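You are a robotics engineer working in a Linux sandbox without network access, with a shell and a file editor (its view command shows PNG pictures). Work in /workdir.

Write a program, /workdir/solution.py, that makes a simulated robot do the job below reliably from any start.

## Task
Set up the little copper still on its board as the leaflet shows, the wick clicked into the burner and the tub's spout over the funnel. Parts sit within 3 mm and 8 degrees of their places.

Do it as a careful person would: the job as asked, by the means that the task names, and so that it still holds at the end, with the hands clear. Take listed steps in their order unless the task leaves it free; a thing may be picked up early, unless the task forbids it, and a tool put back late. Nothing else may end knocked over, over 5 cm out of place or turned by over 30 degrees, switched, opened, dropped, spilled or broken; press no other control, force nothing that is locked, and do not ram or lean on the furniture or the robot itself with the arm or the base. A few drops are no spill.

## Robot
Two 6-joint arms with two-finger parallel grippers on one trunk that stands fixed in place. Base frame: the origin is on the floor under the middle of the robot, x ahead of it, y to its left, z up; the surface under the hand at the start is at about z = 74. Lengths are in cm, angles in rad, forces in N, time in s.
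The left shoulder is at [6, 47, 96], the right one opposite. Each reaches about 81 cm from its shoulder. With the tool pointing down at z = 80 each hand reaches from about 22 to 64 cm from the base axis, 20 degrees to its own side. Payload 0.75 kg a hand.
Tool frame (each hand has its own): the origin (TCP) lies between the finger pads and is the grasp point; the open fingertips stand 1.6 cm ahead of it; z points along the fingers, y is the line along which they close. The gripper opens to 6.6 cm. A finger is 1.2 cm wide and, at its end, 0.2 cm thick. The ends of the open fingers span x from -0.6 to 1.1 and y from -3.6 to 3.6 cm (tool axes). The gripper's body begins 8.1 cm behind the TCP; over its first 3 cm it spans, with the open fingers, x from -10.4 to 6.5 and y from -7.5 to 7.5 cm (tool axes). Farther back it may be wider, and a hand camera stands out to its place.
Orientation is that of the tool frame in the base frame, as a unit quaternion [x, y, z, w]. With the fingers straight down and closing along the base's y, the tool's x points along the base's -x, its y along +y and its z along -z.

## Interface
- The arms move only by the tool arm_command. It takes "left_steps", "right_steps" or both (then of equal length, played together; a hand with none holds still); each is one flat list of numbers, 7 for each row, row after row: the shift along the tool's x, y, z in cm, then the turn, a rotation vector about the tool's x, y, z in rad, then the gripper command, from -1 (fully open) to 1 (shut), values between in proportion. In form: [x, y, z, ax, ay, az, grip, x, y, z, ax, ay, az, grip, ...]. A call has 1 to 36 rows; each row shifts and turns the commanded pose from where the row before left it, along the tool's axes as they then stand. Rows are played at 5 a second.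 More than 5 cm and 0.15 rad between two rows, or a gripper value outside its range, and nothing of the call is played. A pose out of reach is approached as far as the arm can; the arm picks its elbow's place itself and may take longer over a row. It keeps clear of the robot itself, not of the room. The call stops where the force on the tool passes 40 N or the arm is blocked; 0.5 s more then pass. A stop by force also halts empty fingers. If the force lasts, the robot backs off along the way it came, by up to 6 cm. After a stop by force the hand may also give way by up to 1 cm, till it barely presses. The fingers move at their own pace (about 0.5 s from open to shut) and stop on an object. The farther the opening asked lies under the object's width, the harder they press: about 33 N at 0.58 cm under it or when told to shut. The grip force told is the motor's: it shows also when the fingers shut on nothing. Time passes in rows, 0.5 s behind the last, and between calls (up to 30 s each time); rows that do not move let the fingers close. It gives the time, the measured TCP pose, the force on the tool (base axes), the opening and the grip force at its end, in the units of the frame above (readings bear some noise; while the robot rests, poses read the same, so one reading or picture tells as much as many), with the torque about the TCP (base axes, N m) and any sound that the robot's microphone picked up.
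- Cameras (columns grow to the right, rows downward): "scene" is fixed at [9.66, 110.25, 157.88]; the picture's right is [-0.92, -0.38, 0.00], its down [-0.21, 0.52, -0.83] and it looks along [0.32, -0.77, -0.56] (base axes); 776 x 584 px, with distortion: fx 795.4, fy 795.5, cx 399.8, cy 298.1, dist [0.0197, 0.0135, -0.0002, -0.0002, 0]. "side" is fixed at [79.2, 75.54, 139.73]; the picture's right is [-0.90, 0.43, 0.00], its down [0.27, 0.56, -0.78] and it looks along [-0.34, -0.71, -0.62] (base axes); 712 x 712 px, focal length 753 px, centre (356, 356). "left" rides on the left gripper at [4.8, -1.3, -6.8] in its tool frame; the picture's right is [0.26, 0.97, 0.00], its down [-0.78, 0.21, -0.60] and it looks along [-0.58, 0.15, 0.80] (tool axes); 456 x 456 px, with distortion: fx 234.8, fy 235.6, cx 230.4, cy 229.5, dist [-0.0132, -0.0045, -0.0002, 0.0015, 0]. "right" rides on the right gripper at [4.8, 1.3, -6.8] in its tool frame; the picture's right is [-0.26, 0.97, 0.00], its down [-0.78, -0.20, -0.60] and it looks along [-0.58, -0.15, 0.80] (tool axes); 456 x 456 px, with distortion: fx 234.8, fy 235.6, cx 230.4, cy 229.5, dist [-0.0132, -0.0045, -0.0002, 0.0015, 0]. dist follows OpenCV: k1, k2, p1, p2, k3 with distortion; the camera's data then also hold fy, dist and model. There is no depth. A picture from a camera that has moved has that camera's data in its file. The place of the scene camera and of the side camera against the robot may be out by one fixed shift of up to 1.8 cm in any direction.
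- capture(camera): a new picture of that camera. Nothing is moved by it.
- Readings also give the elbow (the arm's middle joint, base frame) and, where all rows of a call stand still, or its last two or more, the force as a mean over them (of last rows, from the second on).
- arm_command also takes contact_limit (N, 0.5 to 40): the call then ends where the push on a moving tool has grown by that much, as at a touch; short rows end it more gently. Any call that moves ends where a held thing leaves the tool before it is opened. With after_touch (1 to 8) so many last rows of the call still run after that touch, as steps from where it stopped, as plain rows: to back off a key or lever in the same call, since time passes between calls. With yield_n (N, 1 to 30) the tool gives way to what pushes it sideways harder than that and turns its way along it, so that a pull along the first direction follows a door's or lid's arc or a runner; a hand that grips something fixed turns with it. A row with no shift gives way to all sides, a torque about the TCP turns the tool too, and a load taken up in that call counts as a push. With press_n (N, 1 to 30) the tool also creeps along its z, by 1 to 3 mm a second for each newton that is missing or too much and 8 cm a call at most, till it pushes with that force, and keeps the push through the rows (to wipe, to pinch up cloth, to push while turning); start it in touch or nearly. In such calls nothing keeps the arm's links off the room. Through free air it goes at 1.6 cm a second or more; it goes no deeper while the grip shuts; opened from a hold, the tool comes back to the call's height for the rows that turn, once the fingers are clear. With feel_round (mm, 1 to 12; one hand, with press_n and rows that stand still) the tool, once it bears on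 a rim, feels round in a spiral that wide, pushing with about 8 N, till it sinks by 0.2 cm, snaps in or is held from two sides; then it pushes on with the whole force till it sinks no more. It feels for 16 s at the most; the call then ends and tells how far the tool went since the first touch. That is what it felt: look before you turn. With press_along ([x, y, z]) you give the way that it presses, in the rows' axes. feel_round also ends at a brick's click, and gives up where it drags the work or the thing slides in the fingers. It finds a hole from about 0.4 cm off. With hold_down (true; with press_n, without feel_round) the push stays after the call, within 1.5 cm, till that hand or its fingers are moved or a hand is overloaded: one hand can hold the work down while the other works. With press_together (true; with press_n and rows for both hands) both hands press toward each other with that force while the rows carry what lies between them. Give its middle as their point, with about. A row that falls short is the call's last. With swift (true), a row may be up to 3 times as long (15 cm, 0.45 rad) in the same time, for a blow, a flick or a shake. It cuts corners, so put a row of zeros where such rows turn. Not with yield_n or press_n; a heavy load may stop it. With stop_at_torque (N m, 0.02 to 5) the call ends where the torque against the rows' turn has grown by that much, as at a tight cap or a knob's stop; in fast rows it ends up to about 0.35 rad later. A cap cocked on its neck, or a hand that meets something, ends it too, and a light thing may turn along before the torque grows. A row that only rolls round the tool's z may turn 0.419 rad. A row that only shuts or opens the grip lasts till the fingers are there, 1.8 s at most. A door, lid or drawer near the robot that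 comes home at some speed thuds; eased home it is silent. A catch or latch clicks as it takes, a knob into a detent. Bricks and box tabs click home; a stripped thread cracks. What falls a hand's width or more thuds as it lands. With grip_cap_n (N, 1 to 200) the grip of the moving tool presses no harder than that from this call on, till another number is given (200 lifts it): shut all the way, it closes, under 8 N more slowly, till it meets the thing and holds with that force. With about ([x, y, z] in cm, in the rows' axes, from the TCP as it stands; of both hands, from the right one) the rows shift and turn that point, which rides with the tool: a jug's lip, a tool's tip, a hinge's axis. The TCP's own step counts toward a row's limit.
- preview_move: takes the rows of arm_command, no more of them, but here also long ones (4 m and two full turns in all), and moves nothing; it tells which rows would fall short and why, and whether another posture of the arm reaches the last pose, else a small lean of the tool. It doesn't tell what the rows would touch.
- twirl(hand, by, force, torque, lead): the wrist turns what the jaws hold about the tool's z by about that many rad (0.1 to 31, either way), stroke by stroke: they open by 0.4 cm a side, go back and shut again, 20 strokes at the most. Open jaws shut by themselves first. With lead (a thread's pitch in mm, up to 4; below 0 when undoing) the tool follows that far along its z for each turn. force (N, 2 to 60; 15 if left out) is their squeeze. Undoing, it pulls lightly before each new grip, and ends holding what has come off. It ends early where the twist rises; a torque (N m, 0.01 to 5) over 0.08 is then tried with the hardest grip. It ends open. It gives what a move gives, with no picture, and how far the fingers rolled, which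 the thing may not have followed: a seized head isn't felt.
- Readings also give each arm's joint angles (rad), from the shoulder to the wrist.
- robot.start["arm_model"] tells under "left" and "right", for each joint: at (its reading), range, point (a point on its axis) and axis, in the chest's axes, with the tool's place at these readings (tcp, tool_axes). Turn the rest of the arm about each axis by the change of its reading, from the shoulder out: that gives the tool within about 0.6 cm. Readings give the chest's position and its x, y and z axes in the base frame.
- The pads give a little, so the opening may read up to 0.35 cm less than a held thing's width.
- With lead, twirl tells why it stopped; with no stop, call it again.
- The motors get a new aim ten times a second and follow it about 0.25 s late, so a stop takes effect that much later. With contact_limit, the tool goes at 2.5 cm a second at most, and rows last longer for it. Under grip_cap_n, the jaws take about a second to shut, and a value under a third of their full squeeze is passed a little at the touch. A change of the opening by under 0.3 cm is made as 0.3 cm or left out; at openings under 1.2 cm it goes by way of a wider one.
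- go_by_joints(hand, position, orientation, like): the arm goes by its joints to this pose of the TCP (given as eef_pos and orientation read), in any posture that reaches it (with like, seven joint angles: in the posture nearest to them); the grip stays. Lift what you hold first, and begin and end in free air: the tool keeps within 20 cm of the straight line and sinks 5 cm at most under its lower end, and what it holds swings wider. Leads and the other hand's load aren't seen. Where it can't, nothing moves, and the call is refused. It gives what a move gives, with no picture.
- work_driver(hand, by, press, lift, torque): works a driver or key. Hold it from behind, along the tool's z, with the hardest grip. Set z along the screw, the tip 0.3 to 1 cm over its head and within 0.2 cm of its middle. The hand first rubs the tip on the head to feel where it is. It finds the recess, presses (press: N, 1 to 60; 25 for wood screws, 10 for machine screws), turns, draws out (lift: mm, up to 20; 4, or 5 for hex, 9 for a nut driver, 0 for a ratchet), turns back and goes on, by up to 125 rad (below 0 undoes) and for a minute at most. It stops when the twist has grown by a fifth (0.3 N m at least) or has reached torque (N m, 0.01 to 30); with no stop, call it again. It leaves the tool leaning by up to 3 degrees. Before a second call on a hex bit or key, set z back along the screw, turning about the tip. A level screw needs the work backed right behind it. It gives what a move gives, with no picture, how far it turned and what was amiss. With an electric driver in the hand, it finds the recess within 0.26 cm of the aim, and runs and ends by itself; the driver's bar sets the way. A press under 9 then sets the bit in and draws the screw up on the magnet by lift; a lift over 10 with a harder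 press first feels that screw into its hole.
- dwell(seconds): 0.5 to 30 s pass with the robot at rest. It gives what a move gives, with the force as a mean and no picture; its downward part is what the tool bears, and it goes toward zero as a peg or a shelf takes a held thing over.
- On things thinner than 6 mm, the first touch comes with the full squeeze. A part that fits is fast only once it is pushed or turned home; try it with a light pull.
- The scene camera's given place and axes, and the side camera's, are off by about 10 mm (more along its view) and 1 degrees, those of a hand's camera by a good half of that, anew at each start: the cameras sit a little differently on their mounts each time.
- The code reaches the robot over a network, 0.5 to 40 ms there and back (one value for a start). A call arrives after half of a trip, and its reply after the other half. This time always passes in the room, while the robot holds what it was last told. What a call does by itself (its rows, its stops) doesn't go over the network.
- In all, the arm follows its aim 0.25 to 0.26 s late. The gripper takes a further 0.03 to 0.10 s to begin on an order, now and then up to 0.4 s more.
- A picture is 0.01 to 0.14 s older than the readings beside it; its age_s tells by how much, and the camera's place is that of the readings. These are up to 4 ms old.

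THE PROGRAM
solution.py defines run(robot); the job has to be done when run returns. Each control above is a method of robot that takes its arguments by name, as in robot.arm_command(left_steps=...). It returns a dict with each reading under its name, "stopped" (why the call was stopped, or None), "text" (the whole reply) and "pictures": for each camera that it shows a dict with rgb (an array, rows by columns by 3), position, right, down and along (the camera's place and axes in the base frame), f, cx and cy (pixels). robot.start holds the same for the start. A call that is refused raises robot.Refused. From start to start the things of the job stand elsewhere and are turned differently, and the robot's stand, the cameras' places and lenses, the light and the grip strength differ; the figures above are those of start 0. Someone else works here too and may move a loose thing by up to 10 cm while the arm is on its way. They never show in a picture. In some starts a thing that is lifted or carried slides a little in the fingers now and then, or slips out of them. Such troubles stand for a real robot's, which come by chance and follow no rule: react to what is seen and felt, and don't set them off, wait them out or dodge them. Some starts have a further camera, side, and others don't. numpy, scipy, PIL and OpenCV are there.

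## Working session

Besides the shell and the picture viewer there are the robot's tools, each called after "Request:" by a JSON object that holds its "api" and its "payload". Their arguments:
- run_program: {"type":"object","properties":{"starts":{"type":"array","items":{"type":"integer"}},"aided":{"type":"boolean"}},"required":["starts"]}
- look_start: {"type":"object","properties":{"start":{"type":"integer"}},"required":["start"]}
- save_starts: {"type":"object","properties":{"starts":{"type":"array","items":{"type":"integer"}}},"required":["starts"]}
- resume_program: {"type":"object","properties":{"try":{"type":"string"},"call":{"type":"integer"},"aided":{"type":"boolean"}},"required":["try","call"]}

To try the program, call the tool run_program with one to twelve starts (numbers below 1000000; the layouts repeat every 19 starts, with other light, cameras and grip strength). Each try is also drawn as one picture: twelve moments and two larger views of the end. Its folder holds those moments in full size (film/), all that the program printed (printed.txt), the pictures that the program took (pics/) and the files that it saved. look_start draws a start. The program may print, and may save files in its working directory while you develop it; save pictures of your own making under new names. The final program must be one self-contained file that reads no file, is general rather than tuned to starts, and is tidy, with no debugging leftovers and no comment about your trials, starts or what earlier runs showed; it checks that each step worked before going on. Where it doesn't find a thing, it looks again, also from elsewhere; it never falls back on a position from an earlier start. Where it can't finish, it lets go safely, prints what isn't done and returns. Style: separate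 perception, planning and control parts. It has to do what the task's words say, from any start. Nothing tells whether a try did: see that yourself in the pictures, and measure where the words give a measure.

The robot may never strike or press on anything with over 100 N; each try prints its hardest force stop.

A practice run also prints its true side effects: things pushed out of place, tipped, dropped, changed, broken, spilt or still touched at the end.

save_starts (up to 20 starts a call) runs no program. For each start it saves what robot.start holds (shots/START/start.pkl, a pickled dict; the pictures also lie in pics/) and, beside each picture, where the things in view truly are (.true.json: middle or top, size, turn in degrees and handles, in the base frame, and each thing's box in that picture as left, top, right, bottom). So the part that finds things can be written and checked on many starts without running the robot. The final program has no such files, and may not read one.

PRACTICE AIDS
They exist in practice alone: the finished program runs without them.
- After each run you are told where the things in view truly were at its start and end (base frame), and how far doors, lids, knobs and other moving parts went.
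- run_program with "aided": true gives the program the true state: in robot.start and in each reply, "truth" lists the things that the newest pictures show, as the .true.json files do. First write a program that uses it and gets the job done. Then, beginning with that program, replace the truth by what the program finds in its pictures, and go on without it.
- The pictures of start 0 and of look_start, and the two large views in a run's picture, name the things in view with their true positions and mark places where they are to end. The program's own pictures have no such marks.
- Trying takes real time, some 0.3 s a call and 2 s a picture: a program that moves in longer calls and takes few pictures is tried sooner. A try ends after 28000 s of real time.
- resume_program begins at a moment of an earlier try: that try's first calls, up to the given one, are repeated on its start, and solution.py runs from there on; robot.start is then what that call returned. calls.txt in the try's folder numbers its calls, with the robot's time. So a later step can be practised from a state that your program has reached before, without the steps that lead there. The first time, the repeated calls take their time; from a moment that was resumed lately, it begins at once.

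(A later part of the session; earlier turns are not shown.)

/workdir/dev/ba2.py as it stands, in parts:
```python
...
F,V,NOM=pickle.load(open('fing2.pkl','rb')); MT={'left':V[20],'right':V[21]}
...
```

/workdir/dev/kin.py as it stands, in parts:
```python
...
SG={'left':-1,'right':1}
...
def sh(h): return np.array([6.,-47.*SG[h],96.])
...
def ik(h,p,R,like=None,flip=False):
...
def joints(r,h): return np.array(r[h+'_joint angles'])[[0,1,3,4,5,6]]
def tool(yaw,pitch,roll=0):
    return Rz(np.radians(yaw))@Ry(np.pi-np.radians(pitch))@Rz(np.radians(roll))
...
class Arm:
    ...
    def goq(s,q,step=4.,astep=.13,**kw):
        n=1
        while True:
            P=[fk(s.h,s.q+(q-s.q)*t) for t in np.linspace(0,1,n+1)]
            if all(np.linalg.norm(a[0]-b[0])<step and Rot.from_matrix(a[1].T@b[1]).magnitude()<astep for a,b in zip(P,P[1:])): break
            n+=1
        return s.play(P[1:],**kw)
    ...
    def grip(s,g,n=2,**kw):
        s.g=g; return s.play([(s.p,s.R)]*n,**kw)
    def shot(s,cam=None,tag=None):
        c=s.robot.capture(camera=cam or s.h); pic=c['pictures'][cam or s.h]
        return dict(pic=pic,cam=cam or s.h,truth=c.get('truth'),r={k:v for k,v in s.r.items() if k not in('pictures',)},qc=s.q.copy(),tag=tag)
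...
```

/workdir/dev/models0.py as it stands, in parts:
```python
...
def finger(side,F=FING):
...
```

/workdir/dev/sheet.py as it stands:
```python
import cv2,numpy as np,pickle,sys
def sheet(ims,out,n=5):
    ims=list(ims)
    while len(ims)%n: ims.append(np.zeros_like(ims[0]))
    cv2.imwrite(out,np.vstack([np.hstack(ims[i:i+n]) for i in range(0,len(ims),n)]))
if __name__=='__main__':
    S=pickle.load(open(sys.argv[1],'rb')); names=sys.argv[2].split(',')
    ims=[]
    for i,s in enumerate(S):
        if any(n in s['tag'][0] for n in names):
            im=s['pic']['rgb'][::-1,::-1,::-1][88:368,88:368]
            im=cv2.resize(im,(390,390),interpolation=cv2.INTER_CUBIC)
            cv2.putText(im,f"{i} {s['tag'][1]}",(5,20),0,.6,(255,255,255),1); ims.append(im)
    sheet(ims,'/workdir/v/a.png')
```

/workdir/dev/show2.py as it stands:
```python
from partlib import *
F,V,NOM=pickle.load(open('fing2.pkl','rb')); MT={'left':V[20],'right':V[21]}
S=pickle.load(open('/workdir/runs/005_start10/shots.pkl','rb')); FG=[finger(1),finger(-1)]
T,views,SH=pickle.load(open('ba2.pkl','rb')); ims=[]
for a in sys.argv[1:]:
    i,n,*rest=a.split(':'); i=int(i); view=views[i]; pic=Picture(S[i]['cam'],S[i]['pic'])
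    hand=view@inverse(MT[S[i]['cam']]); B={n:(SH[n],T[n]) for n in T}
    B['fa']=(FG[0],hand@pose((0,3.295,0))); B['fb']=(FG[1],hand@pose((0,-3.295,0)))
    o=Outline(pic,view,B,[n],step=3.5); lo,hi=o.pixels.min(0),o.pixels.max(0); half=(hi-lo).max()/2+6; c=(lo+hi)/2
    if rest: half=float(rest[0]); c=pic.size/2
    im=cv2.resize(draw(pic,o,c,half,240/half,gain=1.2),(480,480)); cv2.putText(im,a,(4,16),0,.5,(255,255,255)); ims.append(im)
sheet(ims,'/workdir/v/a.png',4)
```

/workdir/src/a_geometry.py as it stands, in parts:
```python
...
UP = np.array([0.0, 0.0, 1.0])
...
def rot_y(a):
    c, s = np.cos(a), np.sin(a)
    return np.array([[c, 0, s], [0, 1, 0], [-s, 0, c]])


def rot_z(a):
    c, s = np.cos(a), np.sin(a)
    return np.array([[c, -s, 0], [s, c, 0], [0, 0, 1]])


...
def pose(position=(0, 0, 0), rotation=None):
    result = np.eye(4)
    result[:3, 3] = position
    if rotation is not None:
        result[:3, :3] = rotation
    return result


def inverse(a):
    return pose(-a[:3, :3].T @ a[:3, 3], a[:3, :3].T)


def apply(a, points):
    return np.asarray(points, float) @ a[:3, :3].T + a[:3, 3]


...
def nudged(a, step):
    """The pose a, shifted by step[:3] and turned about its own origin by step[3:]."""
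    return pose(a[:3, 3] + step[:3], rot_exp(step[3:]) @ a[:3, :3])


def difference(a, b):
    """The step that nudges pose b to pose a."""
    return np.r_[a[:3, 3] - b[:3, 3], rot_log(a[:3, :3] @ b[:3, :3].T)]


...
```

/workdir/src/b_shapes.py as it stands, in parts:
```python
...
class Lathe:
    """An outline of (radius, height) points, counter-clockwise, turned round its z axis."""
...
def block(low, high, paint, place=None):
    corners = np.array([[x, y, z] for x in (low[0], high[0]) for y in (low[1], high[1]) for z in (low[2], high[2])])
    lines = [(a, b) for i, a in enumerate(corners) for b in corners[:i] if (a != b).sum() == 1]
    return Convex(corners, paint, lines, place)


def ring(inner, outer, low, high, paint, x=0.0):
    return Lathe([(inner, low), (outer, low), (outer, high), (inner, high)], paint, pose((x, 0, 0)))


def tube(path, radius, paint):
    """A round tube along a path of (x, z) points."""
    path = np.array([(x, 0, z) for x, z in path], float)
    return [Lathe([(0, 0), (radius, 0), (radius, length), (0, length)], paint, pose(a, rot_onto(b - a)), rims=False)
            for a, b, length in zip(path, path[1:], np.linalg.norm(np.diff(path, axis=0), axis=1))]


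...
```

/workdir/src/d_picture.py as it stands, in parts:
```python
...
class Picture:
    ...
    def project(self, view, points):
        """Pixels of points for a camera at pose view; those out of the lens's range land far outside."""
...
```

```bash
cd /workdir/dev && cat > parts.txt <<'EOF'
board=[block((-15,F(-6.5),0),(15,F(6.5),F(1.2)),'walnut'),ring(4.54,4.78,F(1.2),1.80,'brass',-8),ring(2.43,2.68,F(1.2),1.80,'brass',-8),ring(2.12,2.38,F(1.2),1.80,'brass',F(11.5)),Lathe([(0,F(1.2)),(0.77,F(1.2)),(0.77,2.68),(0.60,2.89),(0,2.89)],'brass',pose((4,0,0)))]
burner=[Lathe([(0,0),(F(2.3),0),(F(2.3),2.14),(1.92,F(2.6)),(0.69,F(2.6)),(0.65,2.48),(0.65,1.53),(0,1.53)],'brass')]
trivet=[ring(4.02,F(4.4),0,1.15,'iron'),ring(4.02,F(4.4),4.99,F(6.2),'iron')]+[block((4.08,-0.78,1.15),(4.33,0.78,4.99),'iron',pose((0,0,0),rot_z(a*np.pi/2+np.pi/4))) for a in range(4)]
boiler=[Lathe([(0,0),(3.85,0),(3.85,F(0.6)),(4.66,F(0.6)),(5.39,2.48),(5.30,4.68),(4.15,6.41),(2.63,7.28),(2.63,F(8.8)),(2.35,F(8.8)),(2.35,6.81),(1.93,6.81),(1.93,6.5),(4,5),(4,1),(0,1)],'copper')]
sieve=[Lathe([(0,0),(F(2.2),0),(F(2.2),0.23),(0.29,0.23),(0.29,2.02),(0.73,2.02),(0.73,2.96),(0.61,F(3.2)),(0,F(3.2))],'steel')]
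helmet=[Lathe([(0,0),(2.15,0),(2.15,0.80),(2.62,0.86),(F(2.9),2.79),(2.08,4.41),(0.95,5.32),(0,5.32)],'copper'),Lathe([(0.62,5.32),(0.92,5.32),(0.92,F(6.6)),(0.66,F(6.6)),(0.62,6.47)],'brass')]
pillar=[Lathe([(0,0),(2.41,0),(2.41,1.26),(1.74,1.71),(1.68,6.51),(F(2.6),7.21),(F(2.6),7.82),(1.37,7.82),(1.37,8.32),(1.30,F(8.5)),(0,F(8.5))],'oak')]
tub=[Lathe([(0,0),(3.57,0),(3.57,F(7.8)),(3.29,F(7.8)),(3.29,1.2),(0,1.2)],'copper')]+tube([(F(3.5),2.10),(7.10,1.70),(F(7.5),1.35),(F(7.5),0.62)],F(0.3),'brass')
coil=[Lathe([(0,0),(F(3.2),0),(F(3.2),0.27),(0,0.27)],'copper'),Lathe([(2.10,0.27),(2.89,0.27),(2.89,5.70),(2.10,5.70)],'copper',rims=False),Lathe([(0,6.52),(0.91,6.52),(0.91,F(8.4)),(0.62,F(8.4)),(0.62,7),(0,7)],'brass')]
flask=[Lathe([(0,0),(2,0),(2,3.51),(0.97,4.34),(0.97,F(5.6)),(0.72,F(5.6)),(0.72,4.34),(0,4.34)],'glass')]
funnel=[Lathe([(0,0),(0.56,0),(0.56,1.04),(1.08,1.04),(1.08,1.30),(F(1.9),2.13),(F(1.9),F(3.1)),(1.70,F(3.1)),(1.70,2.21),(0,1)],'steel')]
wick=[Lathe([(0,0),(0.58,0),(0.58,0.82),(1,0.82),(1,1.73),(0.36,1.73),(0.36,F(2.6)),(0,F(2.6))],'steel')]
thermometer=[Lathe([(0,0),(0.30,0),(0.30,2.36),(F(1.9),2.36),(F(1.9),3.09),(1.78,F(3.4)),(0,F(3.4))],'steel')]
pipe=tube([(-6,4.45),(-6,6.05),(-5.88,6.66),(-5.10,6.96),(5.19,5.55),(5.94,4.73),(6,3.81),(6,1.51)],0.51,'copper')+[Lathe([(0,6.45),(0.69,6.45),(0.69,F(9.1)),(0.43,F(9.1)),(0.43,7.40),(0,7.40)],'brass',pose((-2.39,0,0))),Lathe([(0,3),(0.50,3),(0.50,4.06),(0.93,4.06),(0.93,4.45),(0,4.45)],'brass',pose((-6,0,0))),Lathe([(0,0),(0.50,0),(0.50,1.16),(0.93,1.16),(0.93,1.51),(0,1.51)],'brass',pose((6,0,0)))]
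holder=[block((F(-17.35),F(-2.6),0),(F(17.35),F(2.6),0.68),'oak'),ring(0.60,1.19,0.68,5.06,'oak',-2.93),ring(0.60,1.19,0.68,2.09,'oak',9.08),ring(0.40,1.19,0.68,2.88,'oak',-8.96),ring(0.67,1.20,0.68,2.09,'oak',-14.79),ring(0.67,1.19,0.68,2.09,'oak',14.78)]
EOF
python ba2.py "(1.0,0.8,0.7,0.7)" && cat parts_fit.txt && python show2.py 62:tub 64:tub 65:tub 61:tub 44:wick 45:wick 46:wick 86:funnel 87:funnel 81:flask 42:thermometer 67:coil
```

```text
# board 0.6 0.57 [ 0.01 -0.01  0.    0.    0.    0.15]
# burner 0.68 0.38 [-0.04  0.06  0.   -0.   -0.   -0.  ]
# trivet 0.63 0.44 [ 0.03 -0.02 -0.    0.    0.   -0.52]
# boiler 0.63 0.45 [ 0.06  0.05 -0.   -0.    0.    0.  ]
# sieve 0.7 0.36 [-0.04  0.06  0.   -0.    0.   -0.  ]
# helmet 0.69 0.44 [-0.02  0.09  0.   -0.    0.    0.  ]
# pillar 0.66 0.39 [-0.03 -0.09 -0.   -0.   -0.   -0.  ]
# tub 0.62 0.55 [-0.07 -0.06 -0.   -0.   -0.    0.21]
# coil 0.65 0.57 [ 0.1  -0.06  0.    0.   -0.    0.  ]
# pipe 0.7 0.41 [-0.06  0.03 -0.04 -0.03 -0.02  0.38]
# thermometer 0.66 0.46 [-0.02  0.02 -0.03 -0.    0.    0.  ]
# flask 0.62 0.48 [ 0.03 -0.06  0.   -0.   -0.    0.  ]
# funnel 0.65 0.43 [ 0.03 -0.01 -0.    0.    0.   -0.  ]
# wick 0.49 0.56 [ 0.03  0.07 -0.01  0.76 -0.82  0.96]
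# holder 0.7 0.36 [-0.01 -0.01  0.   -0.    0.    0.45]
board=[block((-15,F(-6.5),0),(15,F(6.5),F(1.2)),'walnut'),ring(4.53,4.78,F(1.2),1.78,'brass',-8),ring(2.42,2.68,F(1.2),1.78,'brass',-8),ring(2.14,2.40,F(1.2),1.78,'brass',F(11.5)),Lathe([(0,F(1.2)),(0.78,F(1.2)),(0.78,2.68),(0.60,2.88),(0,2.88)],'brass',pose((4,0,0)))]
burner=[Lathe([(0,0),(F(2.3),0),(F(2.3),2.14),(1.92,F(2.6)),(0.72,F(2.6)),(0.65,2.46),(0.65,1.51),(0,1.51)],'brass')]
trivet=[ring(4.02,F(4.4),0,1.16,'iron'),ring(4.02,F(4.4),5.01,F(6.2),'iron')]+[block((4.09,-0.78,1.16),(4.33,0.78,5.01),'iron',pose((0,0,0),rot_z(a*np.pi/2+np.pi/4))) for a in range(4)]
boiler=[Lathe([(0,0),(3.88,0),(3.88,F(0.6)),(4.74,F(0.6)),(5.39,2.43),(5.28,4.73),(4.11,6.45),(2.64,7.28),(2.64,F(8.8)),(2.38,F(8.8)),(2.38,6.74),(1.99,6.74),(1.99,6.50),(4,5),(4,1),(0,1)],'copper')]
sieve=[Lathe([(0,0),(F(2.2),0),(F(2.2),0.26),(0.29,0.26),(0.29,2.06),(0.74,2.06),(0.74,2.94),(0.61,F(3.2)),(0,F(3.2))],'steel')]
helmet=[Lathe([(0,0),(2.12,0),(2.12,0.80),(2.62,0.81),(F(2.9),2.80),(2.05,4.42),(0.93,5.32),(0,5.32)],'copper'),Lathe([(0.62,5.32),(0.94,5.32),(0.94,F(6.6)),(0.69,F(6.6)),(0.62,6.45)],'brass')]
pillar=[Lathe([(0,0),(2.41,0),(2.41,1.26),(1.71,1.70),(1.70,6.47),(F(2.6),7.18),(F(2.6),7.79),(1.38,7.79),(1.38,8.25),(1.20,F(8.5)),(0,F(8.5))],'oak')]
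tub=[Lathe([(0,0),(3.57,0),(3.57,F(7.8)),(3.27,F(7.8)),(3.27,1.12),(0,1.12)],'copper')]+tube([(F(3.5),2.07),(7.10,1.65),(F(7.5),1.36),(F(7.5),0.62)],F(0.3),'brass')
coil=[Lathe([(0,0),(F(3.2),0),(F(3.2),0.29),(0,0.29)],'copper'),Lathe([(2.10,0.29),(2.89,0.29),(2.89,5.70),(2.10,5.70)],'copper',rims=False),Lathe([(0,6.52),(0.91,6.52),(0.91,F(8.4)),(0.73,F(8.4)),(0.73,7),(0,7)],'brass')]
flask=[Lathe([(0,0),(2,0),(2,3.53),(0.98,4.37),(0.98,F(5.6)),(0.70,F(5.6)),(0.70,4.37),(0,4.37)],'glass')]
funnel=[Lathe([(0,0),(0.56,0),(0.56,1.01),(1.07,1.01),(1.07,1.35),(F(1.9),2.13),(F(1.9),F(3.1)),(1.69,F(3.1)),(1.69,2.08),(0,1)],'steel')]
wick=[Lathe([(0,0),(0.58,0),(0.58,0.86),(1,0.86),(1,1.75),(0.36,1.75),(0.36,F(2.6)),(0,F(2.6))],'steel')]
thermometer=[Lathe([(0,0),(0.30,0),(0.30,2.36),(F(1.9),2.36),(F(1.9),2.96),(1.77,F(3.4)),(0,F(3.4))],'steel')]
pipe=tube([(-6,4.45),(-6,6.08),(-5.87,6.68),(-5.14,6.97),(5.24,5.57),(5.96,4.76),(6,3.81),(6,1.53)],0.52,'copper')+[Lathe([(0,6.45),(0.69,6.45),(0.69,F(9.1)),(0.46,F(9.1)),(0.46,7.40),(0,7.40)],'brass',pose((-2.39,0,0))),Lathe([(0,3),(0.50,3),(0.50,4.08),(0.94,4.08),(0.94,4.45),(0,4.45)],'brass',pose((-6,0,0))),Lathe([(0,0),(0.50,0),(0.50,1.19),(0.94,1.19),(0.94,1.53),(0,1.53)],'brass',pose((6,0,0)))]
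holder=[block((F(-17.35),F(-2.6),0),(F(17.35),F(2.6),0.69),'oak'),ring(0.60,1.19,0.69,5.02,'oak',-2.94),ring(0.60,1.19,0.69,2.11,'oak',9.07),ring(0.40,1.19,0.69,2.92,'oak',-8.96),ring(0.67,1.20,0.69,2.11,'oak',-14.78),ring(0.67,1.19,0.69,2.11,'oak',14.78)]Traceback (most recent call last):
  File "/workdir/dev/show2.py", line 6, in <module>
    i,n,*rest=a.split(':'); i=int(i); view=views[i]; pic=Picture(S[i]['cam'],S[i]['pic'])
                                           ~~~~~^^^
KeyError: 42
```

View /workdir/v/a.png

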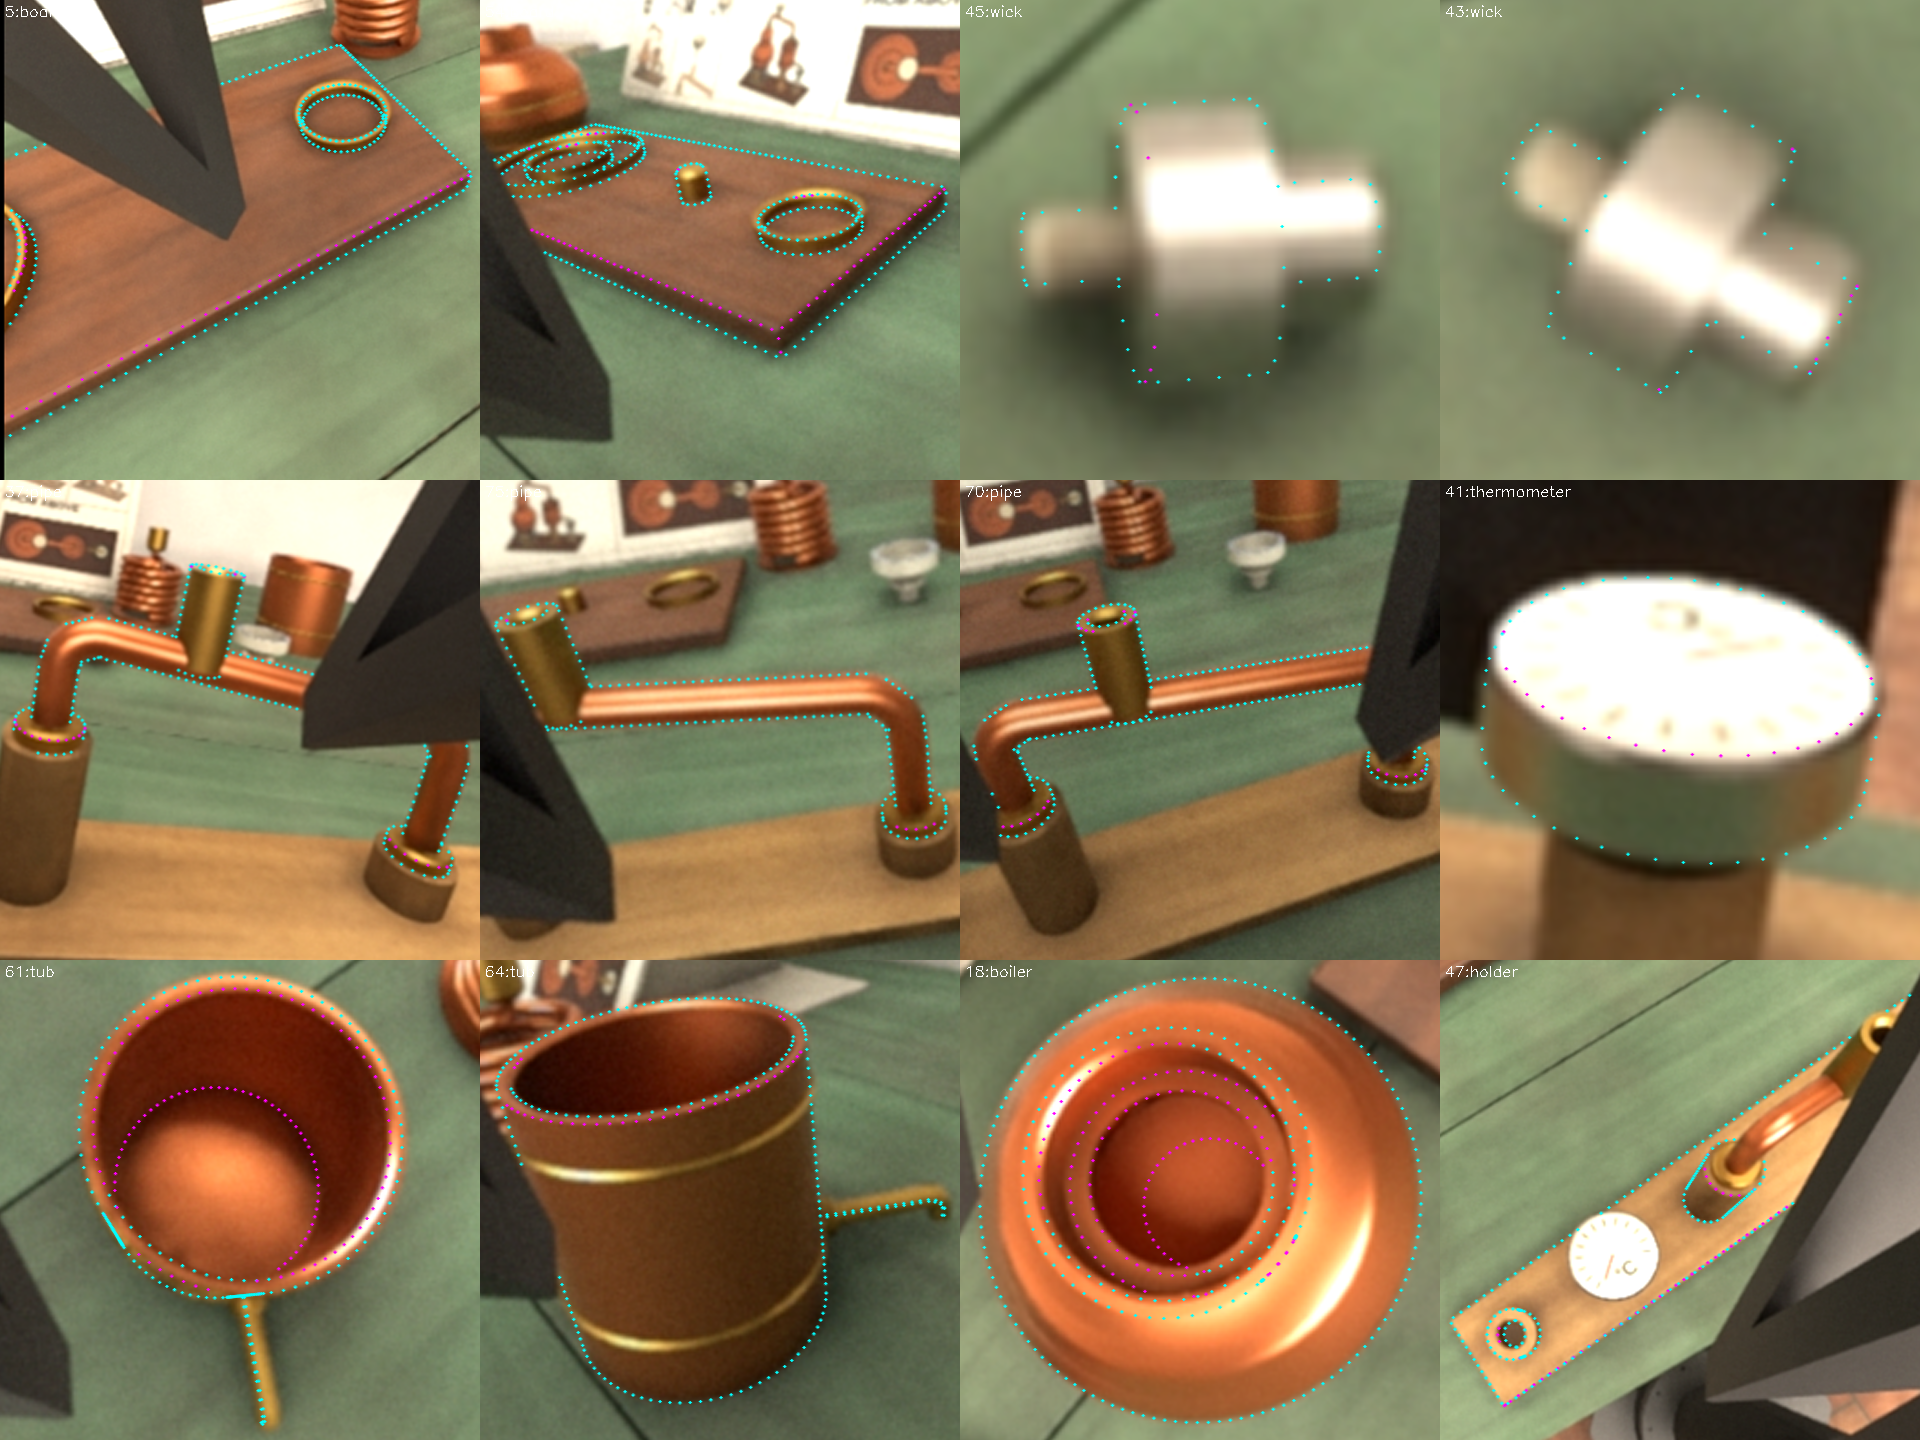

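```bash
cd /workdir/dev && sed -i 's/(480,480)/(330,330)/' show2.py && python show2.py 62:tub 64:tub 65:tub 44:wick 45:wick 46:wick 86:funnel 87:funnel 81:flask 67:coil 66:coil 22:boiler
```

```text
(no output)
```

View /workdir/v/a.png

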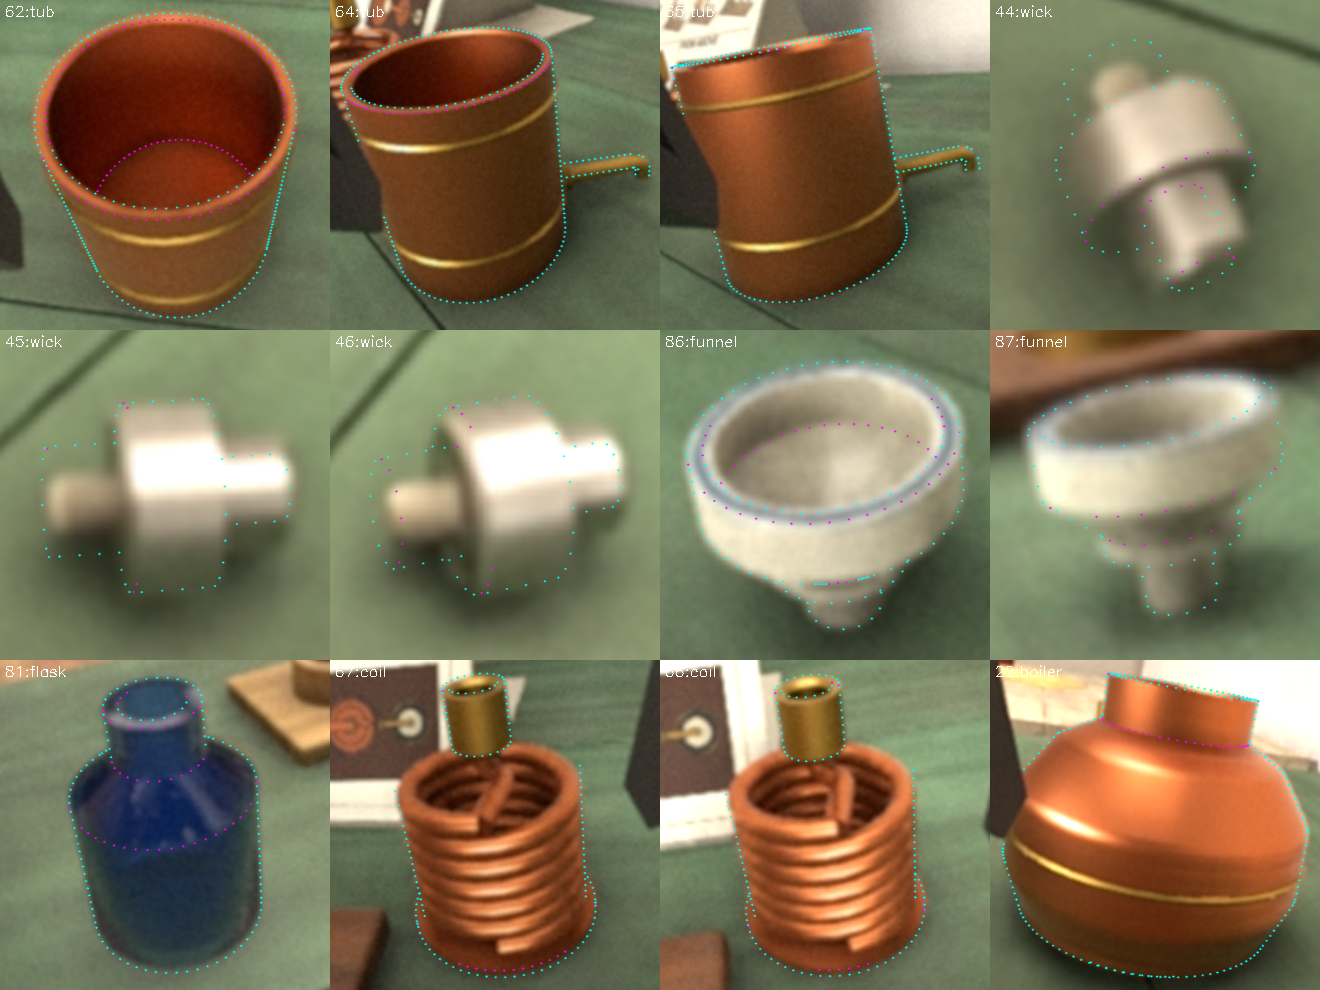

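```bash
cd /workdir/dev && python - <<'EOF'
from lib import *
T,views,SH=pickle.load(open('ba2.pkl','rb'))
w=T['wick']; c=apply(w,[0,0,1.3]); R=w[:3,:3]@rot_y(np.pi); T['wick']=pose(c-1.3*R[:,2],R)
pickle.dump((T,views,SH),open('ba2.pkl','wb'))
B1=pickle.load(open('ba1.pkl','rb')); B1[-1]['T']['wick']=T['wick']; pickle.dump(B1,open('ba1.pkl','wb'))
EOF
sed -i 's/(0.30,2.36),(F(1.9),2.36)/(0.30,2.2),(F(1.9),2.2)/' parts.txt
python ba2.py "(1.5,1.0,0.8,0.7)" | grep -E "wick|therm" && grep -E "wick|therm" parts_fit.txt
cat > ident.py <<'EOF'
from lib import *
import kin
from scipy.optimize import least_squares
S=pickle.load(open('/workdir/runs/005_start10/shots.pkl','rb'))
T,views,SH=pickle.load(open('ba2.pkl','rb'))
F,V,NOM=pickle.load(open('fing2.pkl','rb'))
def chain(h,q):
    s=kin.SG[h]; B=rot_z(s*q[0]); sh=kin.sh(h)
    e=sh+B@rot_y(q[1]+kin.A1)[:,2]*kin.L1; Fm=B@rot_y(q[1]+q[2]); w=e+Fm[:,2]*30
    G=Fm@rot_z(s*q[3]); H=G@rot_y(q[4]); R=H@rot_z(s*q[5])
    axes=np.array([s*UP,B[:,1],B[:,1],s*Fm[:,2],G[:,1],s*H[:,2]]); pts=np.array([sh,sh,e,w,w,w])
    return pose(w+kin.L3*R[:,2],R),axes,pts
for h in ('left','right'):
    idx=[i for i in views if S[i]['cam']==h]
    told=[Picture(h,S[i]['pic']).told for i in idx]
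    Q=np.array([kin.joints(S[i]['r'],h) for i in idx])
    M=inverse(chain(h,Q[0])[0])@told[0]
    E=np.array([difference(views[i],t) for i,t in zip(idx,told)])
    print(h,len(idx),'raw mean',E.mean(0)*[1,1,1,57,57,57],'std',E.std(0)*[1,1,1,57,57,57])
    Q=np.array([kin.ik(h,(t@inverse(M))[:3,3],(t@inverse(M))[:3,:3],q) for t,q in zip(told,Q)])
    def grav(q):
        P,ax,pt=chain(h,q); e,w=pt[2],pt[3]
        ms=[(.8,(pt[0]+e)/2,2),(.5,(e+w)/2,3),(.3,w,4),(.7,apply(P,[0,0,-11]),6)]
        return np.array([sum(m*9.81*ax[j]@np.cross(c-pt[j],-UP)/100 for m,c,k in ms if j<k) for j in range(6)])
    G=np.array([grav(q) for q in Q]); QC=np.array([S[i]['qc'] for i in idx])
    print('grav',G.mean(0),G.std(0))
    def run(name,use):
        def pred(x):
            out=[]
            for q,g,qc in zip(Q,G,QC):
                dq=x[:6]*('off' in use)+x[6:12]*g*('comp' in use)+x[12:18]*np.tanh(g/.05)*('back' in use)+x[30:36]*q*('scale' in use)+x[36:42]*np.tanh((qc-q)/.004)*('dir' in use)
                P=chain(h,q+dq)[0]; Mm=nudged(M,x[18:24]); P=P@Mm
                if 'base' in use: P=nudged(pose(kin.sh(h)),x[24:30])@pose(-kin.sh(h))@P
                out.append(P)
            return out
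        sig=np.r_[[.03]*6,[.03]*6,[.02]*6,[.6]*3,[.012]*3,[.5]*3,[.01]*3,[.02]*6,[.01]*6]
        def res(x):
            e=np.array([difference(views[i],p) for i,p in zip(idx,pred(x))])
            return np.r_[(e/[.08,.08,.08,.004,.004,.004]).ravel(),x/sig]
        r=least_squares(res,np.zeros(42),loss='soft_l1',x_scale=sig); x=r.x
        e=np.array([difference(views[i],p) for i,p in zip(idx,pred(x))])
        print(name,'cost %.0f'%r.cost,'mad',np.median(np.abs(e),0)*1.48*[10,10,10,1000,1000,1000])
        for k,n in ((0,'off'),(6,'comp'),(12,'back'),(30,'scale'),(36,'dir')):
            if n in use: print('    ',n,x[k:k+6]*1000)
        print('     mount',x[18:24]*[1,1,1,57,57,57], 'base',x[24:30]*[1,1,1,57,57,57] if 'base' in use else '')
    for use in (['off'],['off','comp'],['off','back'],['off','comp','back'],['off','comp','back','base'],['off','comp','back','base','scale','dir']): run('+'.join(use),use)
EOF
python ident.py
```

```text
# thermometer 0.67 0.46 [-0.01  0.02 -0.03 -0.    0.01 -0.  ]
# wick 0.54 0.53 [-0.    0.02 -0.   -0.93  0.97 -0.28]
wick=[Lathe([(0,0),(0.59,0),(0.59,0.83),(1,0.83),(1,1.74),(0.26,1.74),(0.26,F(2.6)),(0,F(2.6))],'steel')]
thermometer=[Lathe([(0,0),(0.30,0),(0.30,2.36),(F(1.9),2.36),(F(1.9),2.96),(1.78,F(3.4)),(0,F(3.4))],'steel')]
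left 46 raw mean [ 0.31  0.07  0.1  -0.09  0.32 -0.2 ] std [0.27 0.35 0.23 0.6  0.41 0.31]
grav [ 0.    6.36  2.82  0.01 -0.08 -0.  ] [0.   1.58 0.63 0.14 0.16 0.  ]
off cost 149 mad [0.74 0.71 2.15 5.31 2.99 2.07]
     off [-3.93 -2.6  -0.34  3.89  4.03 -8.35]
     mount [-0.47  0.2   0.15  0.37  0.51  0.07] base 
off+comp cost 139 mad [0.69 0.62 1.69 6.1  3.05 1.8 ]
     off [ -3.96 -12.79   6.12   3.98   4.53  -8.46]
     comp [-0.    1.48 -2.46 -9.01 -5.52 -0.  ]
     mount [-0.44  0.19  0.16  0.37  0.56  0.07] base 
off+back cost 147 mad [0.78 0.73 2.13 4.54 2.57 1.88]
     off [-3.91 -1.61 -0.2   3.83  3.32 -8.39]
     back [-0.   -0.71 -0.09 -0.65 -1.71  0.  ]
     mount [-0.46  0.2   0.13  0.38  0.53  0.07] base 
off+comp+back cost 138 mad [0.71 0.61 1.68 5.86 3.31 2.11]
     off [-3.98 -8.95  4.1   4.48  4.55 -8.56]
     comp [  0.     1.49  -2.37 -25.67  -6.41   0.  ]
     back [-0.   -3.88  1.81  3.29  0.2  -0.  ]
     mount [-0.44  0.19  0.16  0.37  0.55  0.07] base 
off+comp+back+base cost 100 mad [0.52 0.68 1.08 3.83 2.77 2.2 ]
     off [-2.11  0.79  3.1   7.08 -0.42 -8.05]
     comp [ -0.     0.74  -1.19 -16.69  -2.88  -0.  ]
     back [-0.    0.35  1.37  3.32  1.36 -0.  ]
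     mount [-0.4   0.19  0.32  0.44  0.47  0.06] base [ 0.08  0.02  0.4   0.05 -0.4   0.01]
off+comp+back+base+scale+dir cost 93 mad [0.37 0.63 0.98 3.39 3.25 2.05]
     off [-1.78 -0.71 -8.64  6.8  -2.71 -8.4 ]
     comp [  0.     1.5    0.93 -17.42  -7.71  -0.  ]
     back [-0.   -0.31 -3.75  0.93  1.02  0.  ]
     scale [-0.88 -1.06  4.84 -3.71 -0.6   0.21]
     dir [-0.8   0.2   0.22 -0.32 -2.57  0.83]
     mount [-0.4   0.18  0.33  0.45  0.46  0.07] base [ 0.03  0.05  0.47  0.05 -0.38  0.01]
right 38 raw mean [-0.38  0.57  0.1   1.83 -1.11 -2.58] std [0.4  0.41 0.35 1.2  0.7  0.59]
grav [ 0.    6.8   3.05 -0.   -0.02 -0.  ] [0.   1.71 0.52 0.14 0.18 0.  ]
off cost 234 mad [1.28 2.18 1.65 4.13 4.54 4.71]
     off [  4.15 -14.9   17.7   12.7  -42.63  40.91]
     mount [-0.31  0.4   0.08  0.18 -0.3   0.18] base 
off+comp cost 202 mad [1.31 2.82 1.15 4.17 6.59 2.73]
     off [  4.39 -34.59  17.83  12.28 -41.87  41.82]
     comp [-0.    2.17  1.05 23.21  2.55 -0.  ]
     mount [-0.34  0.38  0.2   0.21 -0.26  0.19] base 
off+back cost 229 mad [1.12 2.38 1.78 5.06 4.97 3.01]
     off [  4.3  -10.9   12.45  12.69 -41.92  41.28]
     back [-0.   -4.68  5.29  3.68  0.5   0.  ]
     mount [-0.32  0.4   0.11  0.22 -0.34  0.18] base 
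off+comp+back cost 202 mad [1.23 2.87 1.13 4.31 6.19 2.46]
     off [  4.45 -25.39  12.71  12.33 -41.75  41.87]
     comp [ 0.    2.2   0.99 13.57  4.65 -0.  ]
     back [-0.   -9.54  5.39  1.81 -0.46  0.  ]
     mount [-0.35  0.38  0.21  0.22 -0.27  0.19] base 
off+comp+back+base cost 78 mad [0.55 0.35 1.3  2.19 4.01 2.28]
     off [ -4.67  -9.21  -0.51   8.47 -34.65  34.23]
     comp [-0.    1.15 -1.77  2.02 -3.5  -0.  ]
     back [ 0.   -3.99 -0.23  1.17  1.25  0.  ]
     mount [-0.5   0.17  0.28  0.16 -0.23  0.18] base [-0.95 -0.03  0.16 -0.04  0.3  -0.03]
off+comp+back+base+scale+dir cost 74 mad [0.56 0.37 1.18 2.3  3.1  1.62]
     off [ -5.07  -7.2   -9.14   8.76 -33.47  34.31]
     comp [ 0.    0.84  0.28 -6.26 -3.82 -0.  ]
     back [-0.   -3.15 -3.96 -0.19  1.45  0.  ]
     scale [ 0.48  2.14  3.04 -5.89  0.84 -0.2 ]
     dir [ 0.24 -1.23  0.4  -0.51  1.51 -0.07]
     mount [-0.51  0.18  0.31  0.15 -0.24  0.18] base [-0.95 -0.04  0.19 -0.03  0.28 -0.03]
```

```bash
cd /workdir/dev
python -c "
import pickle
S=pickle.load(open('/workdir/runs/006_start0/shots.pkl','rb'))
print([(i,s['cam'][0],s['tag']) for i,s in enumerate(S)])
for k in range(19):
    st=pickle.load(open(f'/workdir/shots/{k}/start.pkl','rb'))
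    if k==0: print(st.keys()); print(st['arm_model']['left'])
    print(k,st.get('chest position'),st['arm_model']['left']['joints'][0]['point'] if 'joints' in st['arm_model']['left'] else '')
"
```

```text
[(0, 'l', ('finger', -1)), (1, 'l', ('finger', -0.7)), (2, 'l', ('finger', -0.4)), (3, 'l', ('finger', 0)), (4, 'l', ('finger', 0.3)), (5, 'l', ('finger', 0.6)), (6, 'l', ('finger', 0.8)), (7, 'l', ('finger', 1)), (8, 'r', ('finger', -1)), (9, 'r', ('finger', -0.7)), (10, 'r', ('finger', -0.4)), (11, 'r', ('finger', 0)), (12, 'r', ('finger', 0.3)), (13, 'r', ('finger', 0.6)), (14, 'r', ('finger', 0.8)), (15, 'r', ('finger', 1)), (16, 'r', ('hand', 0)), (17, 'r', ('hand', -45)), (18, 'r', ('hand', -90)), (19, 'r', ('hand', -135)), (20, 'r', ('hand', -170))]
dict_keys(['stopped', 'text', 'time_s', 'left_eef_pos', 'left_orientation', 'left_contact_force', 'left_ft_torque', 'left_gripper_width', 'left_finger_force', 'left_joint angles', 'left_elbow', 'right_eef_pos', 'right_orientation', 'right_contact_force', 'right_ft_torque', 'right_gripper_width', 'right_finger_force', 'right_joint angles', 'right_elbow', 'chest position', 'chest axes', 'pictures', 'arm_model'])
{'at': [0.90827, 0.31905, 0.0, 1.40761, 0.00157, 1.42995, 0.90635], 'range': [[-3.05433, 3.05433], [-1.81514, 1.22173], [0.0, 0.0], [0.03491, 3.10669], [-3.05433, 3.05433], [-1.8326, 2.19911], [-3.05433, 3.05433]], 'point': [[6.0, 47.0, -4.8], [6.0, 47.0, 0.0], [6.0, 47.0, 0.0], [15.27, 35.12, 26.62], [27.42, 19.54, 23.51], [33.5, 11.76, 21.96], [33.39, 11.87, 11.48]], 'axis': [[0.0, 0.0, -1.0], [0.7884, 0.6151, 0.0], [0.0, 0.0, 0.0], [0.7884, 0.6151, 0.0], [-0.6077, 0.7789, 0.1553], [0.7883, 0.6153, -0.0016], [0.0106, -0.0109, 0.9999]], 'slides': [False, False, False, False, False, False, False], 'tcp': [33.29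, 11.97, 1.98], 'tool_axes': [[-1.0, 0.0007, 0.0098], [0.0008, 0.9999, 0.0109], [-0.0098, 0.0109, -0.9999]]}
0 [-0.01, 0.0, 96.0] 
1 [0.01, 0.01, 96.0] 
2 [-0.0, 0.0, 96.0] 
3 [0.01, -0.01, 96.01] 
4 [-0.01, -0.01, 96.0] 
5 [-0.01, 0.01, 96.02] 
6 [0.0, 0.01, 96.0] 
7 [-0.0, -0.01, 96.0] 
8 [0.0, -0.01, 95.98] 
9 [-0.02, -0.0, 96.0] 
10 [-0.0, -0.0, 95.99] 
11 [0.0, 0.0, 96.0] 
12 [-0.01, -0.03, 96.0] 
13 [0.0, -0.0, 96.0] 
14 [-0.01, -0.01, 95.99] 
15 [0.01, 0.01, 96.0] 
16 [0.01, 0.03, 96.01] 
17 [0.01, -0.01, 96.0] 
18 [0.0, 0.0, 95.99] 
```

```bash
cd /workdir/dev && cat > handview.py <<'EOF'
from lib import *
import kin
S=pickle.load(open('/workdir/runs/006_start0/shots.pkl','rb'))
BOX=eval(open('handbox.txt').read())
ims=[]
for s in S[16:21]:
    pic=Picture('right',s['pic']); p,R=kin.pose(s['r'],'left'); H=pose(p,R)
    view=nudged(pic.told,np.array(eval(sys.argv[1])) if len(sys.argv)>1 else np.zeros(6))
    print(apply(inverse(H),view[:3,3]))
    im=cv2.resize(cv2.convertScaleAbs(pic.rgb[...,::-1].copy(),alpha=2.2),None,fx=1.4,fy=1.4,interpolation=cv2.INTER_CUBIC)
    for k,(lo,hi,*pl) in enumerate(BOX):
        b=block(lo,hi,'x')
        for a,c in b.lines:
            q=(pic.project(view,apply(H@(pl[0] if pl else np.eye(4)),[a,c]))*1.4).astype(int)
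            if (q>-5000).all(): cv2.line(im,tuple(q[0].tolist()),tuple(q[1].tolist()),[(0,255,255),(255,255,0),(255,0,255),(0,0,255),(0,255,0),(255,128,0)][k%6],1)
    for sd in (1,-1):
        for a,c in finger(sd)[0].lines:
            q=(pic.project(view,apply(H@pose((0,sd*s['r']['left_gripper_width']/2,0)),[a,c]))*1.4).astype(int); cv2.line(im,tuple(q[0].tolist()),tuple(q[1].tolist()),(255,255,255),1)
    ims.append(im[::-1,::-1][60:580,60:580])
sheet(ims,'/workdir/v/a.png',3)
EOF
echo "[((-3,-5.2,-14),(3,5.2,-8.1)),((3,-3.5,-11),(6.5,1,-6.5)),((-10.4,-2.5,-13),(-3,2.5,-8))]" > handbox.txt; python handview.py
```

```text
[ -3.14 -34.78  -7.59]
[-26.51 -22.3   -7.66]
[-34.49   3.    -7.76]
[-22.3   26.44  -7.82]
[-3.03 34.44 -7.7 ]
```

View /workdir/v/a.png

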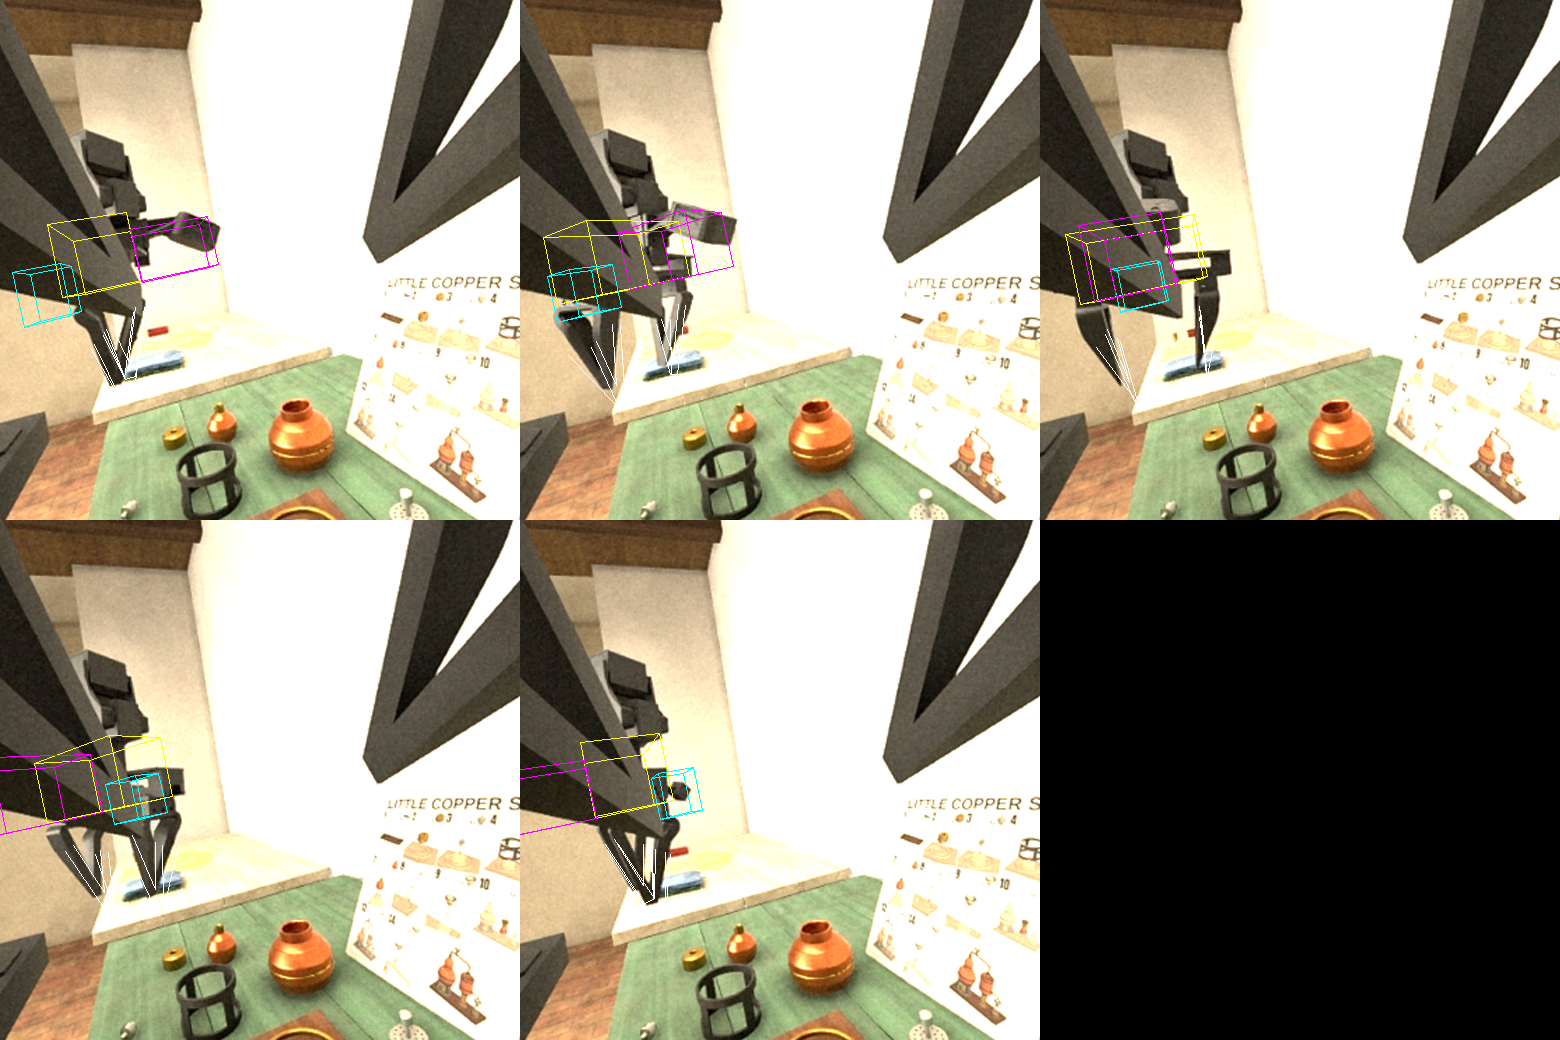

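```bash
cd /workdir && cat > solution.py <<'EOF'
import sys; sys.path.insert(0,'/workdir/dev')
from kin import *
def run(robot):
    A={h:Arm(robot,h) for h in SG}; shots=[]
    a=A['left']; b=A['right']
    b.goq(ik('right',np.array([38,-25,104.]),tool(60,20)))
    q=ik('right',np.array([45,-10,108.]),tool(62,75)); print(q); b.goq(q)
    for yaw in (0,-45,-90,-135,-175,45):
        q=ik('left',np.array([44,9,94.]),tool(yaw,0)); a.goq(q); a.grip(-1)
        s=b.shot(tag=('hand',yaw)); s['r']=a.r; shots.append(s)
    for c in ('side','scene'):
        s=b.shot(cam=c,tag=('arm',0)); s['r']=a.r; shots.append(s)
    pickle.dump(shots,open('shots.pkl','wb'))
EOF
```

```text
(no output)
```

Request:
{"api": "run_program", "payload": {"starts": [0], "aided": true}}

```text
start 0: the program ran to its end; ended at 26 s after 22 calls; force stops 0; side effects: none; picture: runs/009_start0/film.png
truly, at the start (base frame, cm): still board middle [53.0, 5.0, 75.5], turned -90.0 degrees; spirit burner middle [42.5, 47.9, 75.3], turned 29.0 degrees; iron trivet middle [45.8, 27.8, 77.1], turned -105.0 degrees; copper boiler middle [61.6, 29.0, 78.4], turned -88.0 degrees; mash sieve middle [66.6, 11.0, 75.6], turned -98.0 degrees; copper helmet middle [51.6, 43.9, 77.3], turned -105.0 degrees; oak pillar middle [64.6, -38.1, 78.3], turned 83.0 degrees; cooling tub middle [61.6, -27.6, 77.9], turned -1.0 degrees; copper coil middle [65.1, -7.6, 78.2], turned 12.0 degrees; swan neck pipe middle [35.2, -1.8, 79.5], turned -88.0 degrees; dial thermometer middle [39.6, 15.7, 75.7], turned 118.0 degrees; blue flask middle [62.5, -17.8, 76.8], turned 169.0 degrees; small funnel middle [44.1, -20.7, 75.5], turned 142.0 degrees; wick plug middle [34.2, 31.1, 75.0], turned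 54.0 degrees; pipe holder middle [35.1, 1.2, 76.5], turned -88.0 degrees
truly, at the end (base frame, cm): still board middle [53.0, 5.0, 75.5], turned -90.0 degrees; spirit burner middle [42.5, 47.9, 75.3], turned 29.0 degrees; iron trivet middle [45.8, 27.8, 77.1], turned -105.0 degrees; copper boiler middle [61.6, 29.0, 78.4], turned -88.0 degrees; mash sieve middle [66.6, 11.0, 75.6], turned -98.0 degrees; copper helmet middle [51.6, 43.9, 77.3], turned -105.0 degrees; oak pillar middle [64.6, -38.1, 78.3], turned 83.0 degrees; cooling tub middle [61.6, -27.6, 77.9], turned -1.0 degrees; copper coil middle [65.1, -7.6, 78.2], turned 12.0 degrees; swan neck pipe middle [35.2, -1.8, 79.5], turned -88.0 degrees; dial thermometer middle [39.6, 15.7, 75.7], turned 118.0 degrees; blue flask middle [62.5, -17.8, 76.8], turned 169.0 degrees; small funnel middle [44.1, -20.7, 75.5], turned 142.0 degrees; wick plug middle [34.2, 31.1, 75.0], turned 54.0 degrees; pipe holder middle [35.1, 1.2, 76.5], turned -88.0 degrees; leaflet middle [81.9, 10.2, 87.3], turned -87.0 degrees
[ 0.58800498  0.08807112  1.90111672  1.80443262  0.49027964 -1.97280802]
```

```bash
cd /workdir/dev && sed -i 's/006_start0/009_start0/; s/S\[16:21\]/S[:6]/; s/fx=1.4,fy=1.4/fx=1.1,fy=1.1/; s/\*1.4)/*1.1)/g; s/\[60:580,60:580\]//' handview.py && python handview.py
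```

```text
[  3.42 -25.59 -11.14]
[-15.51 -20.58 -11.12]
[-25.48  -3.77 -11.11]
[-20.75  15.29 -11.16]
[ -6.02  25.03 -11.12]
[ 20.54 -15.45 -11.07]
```

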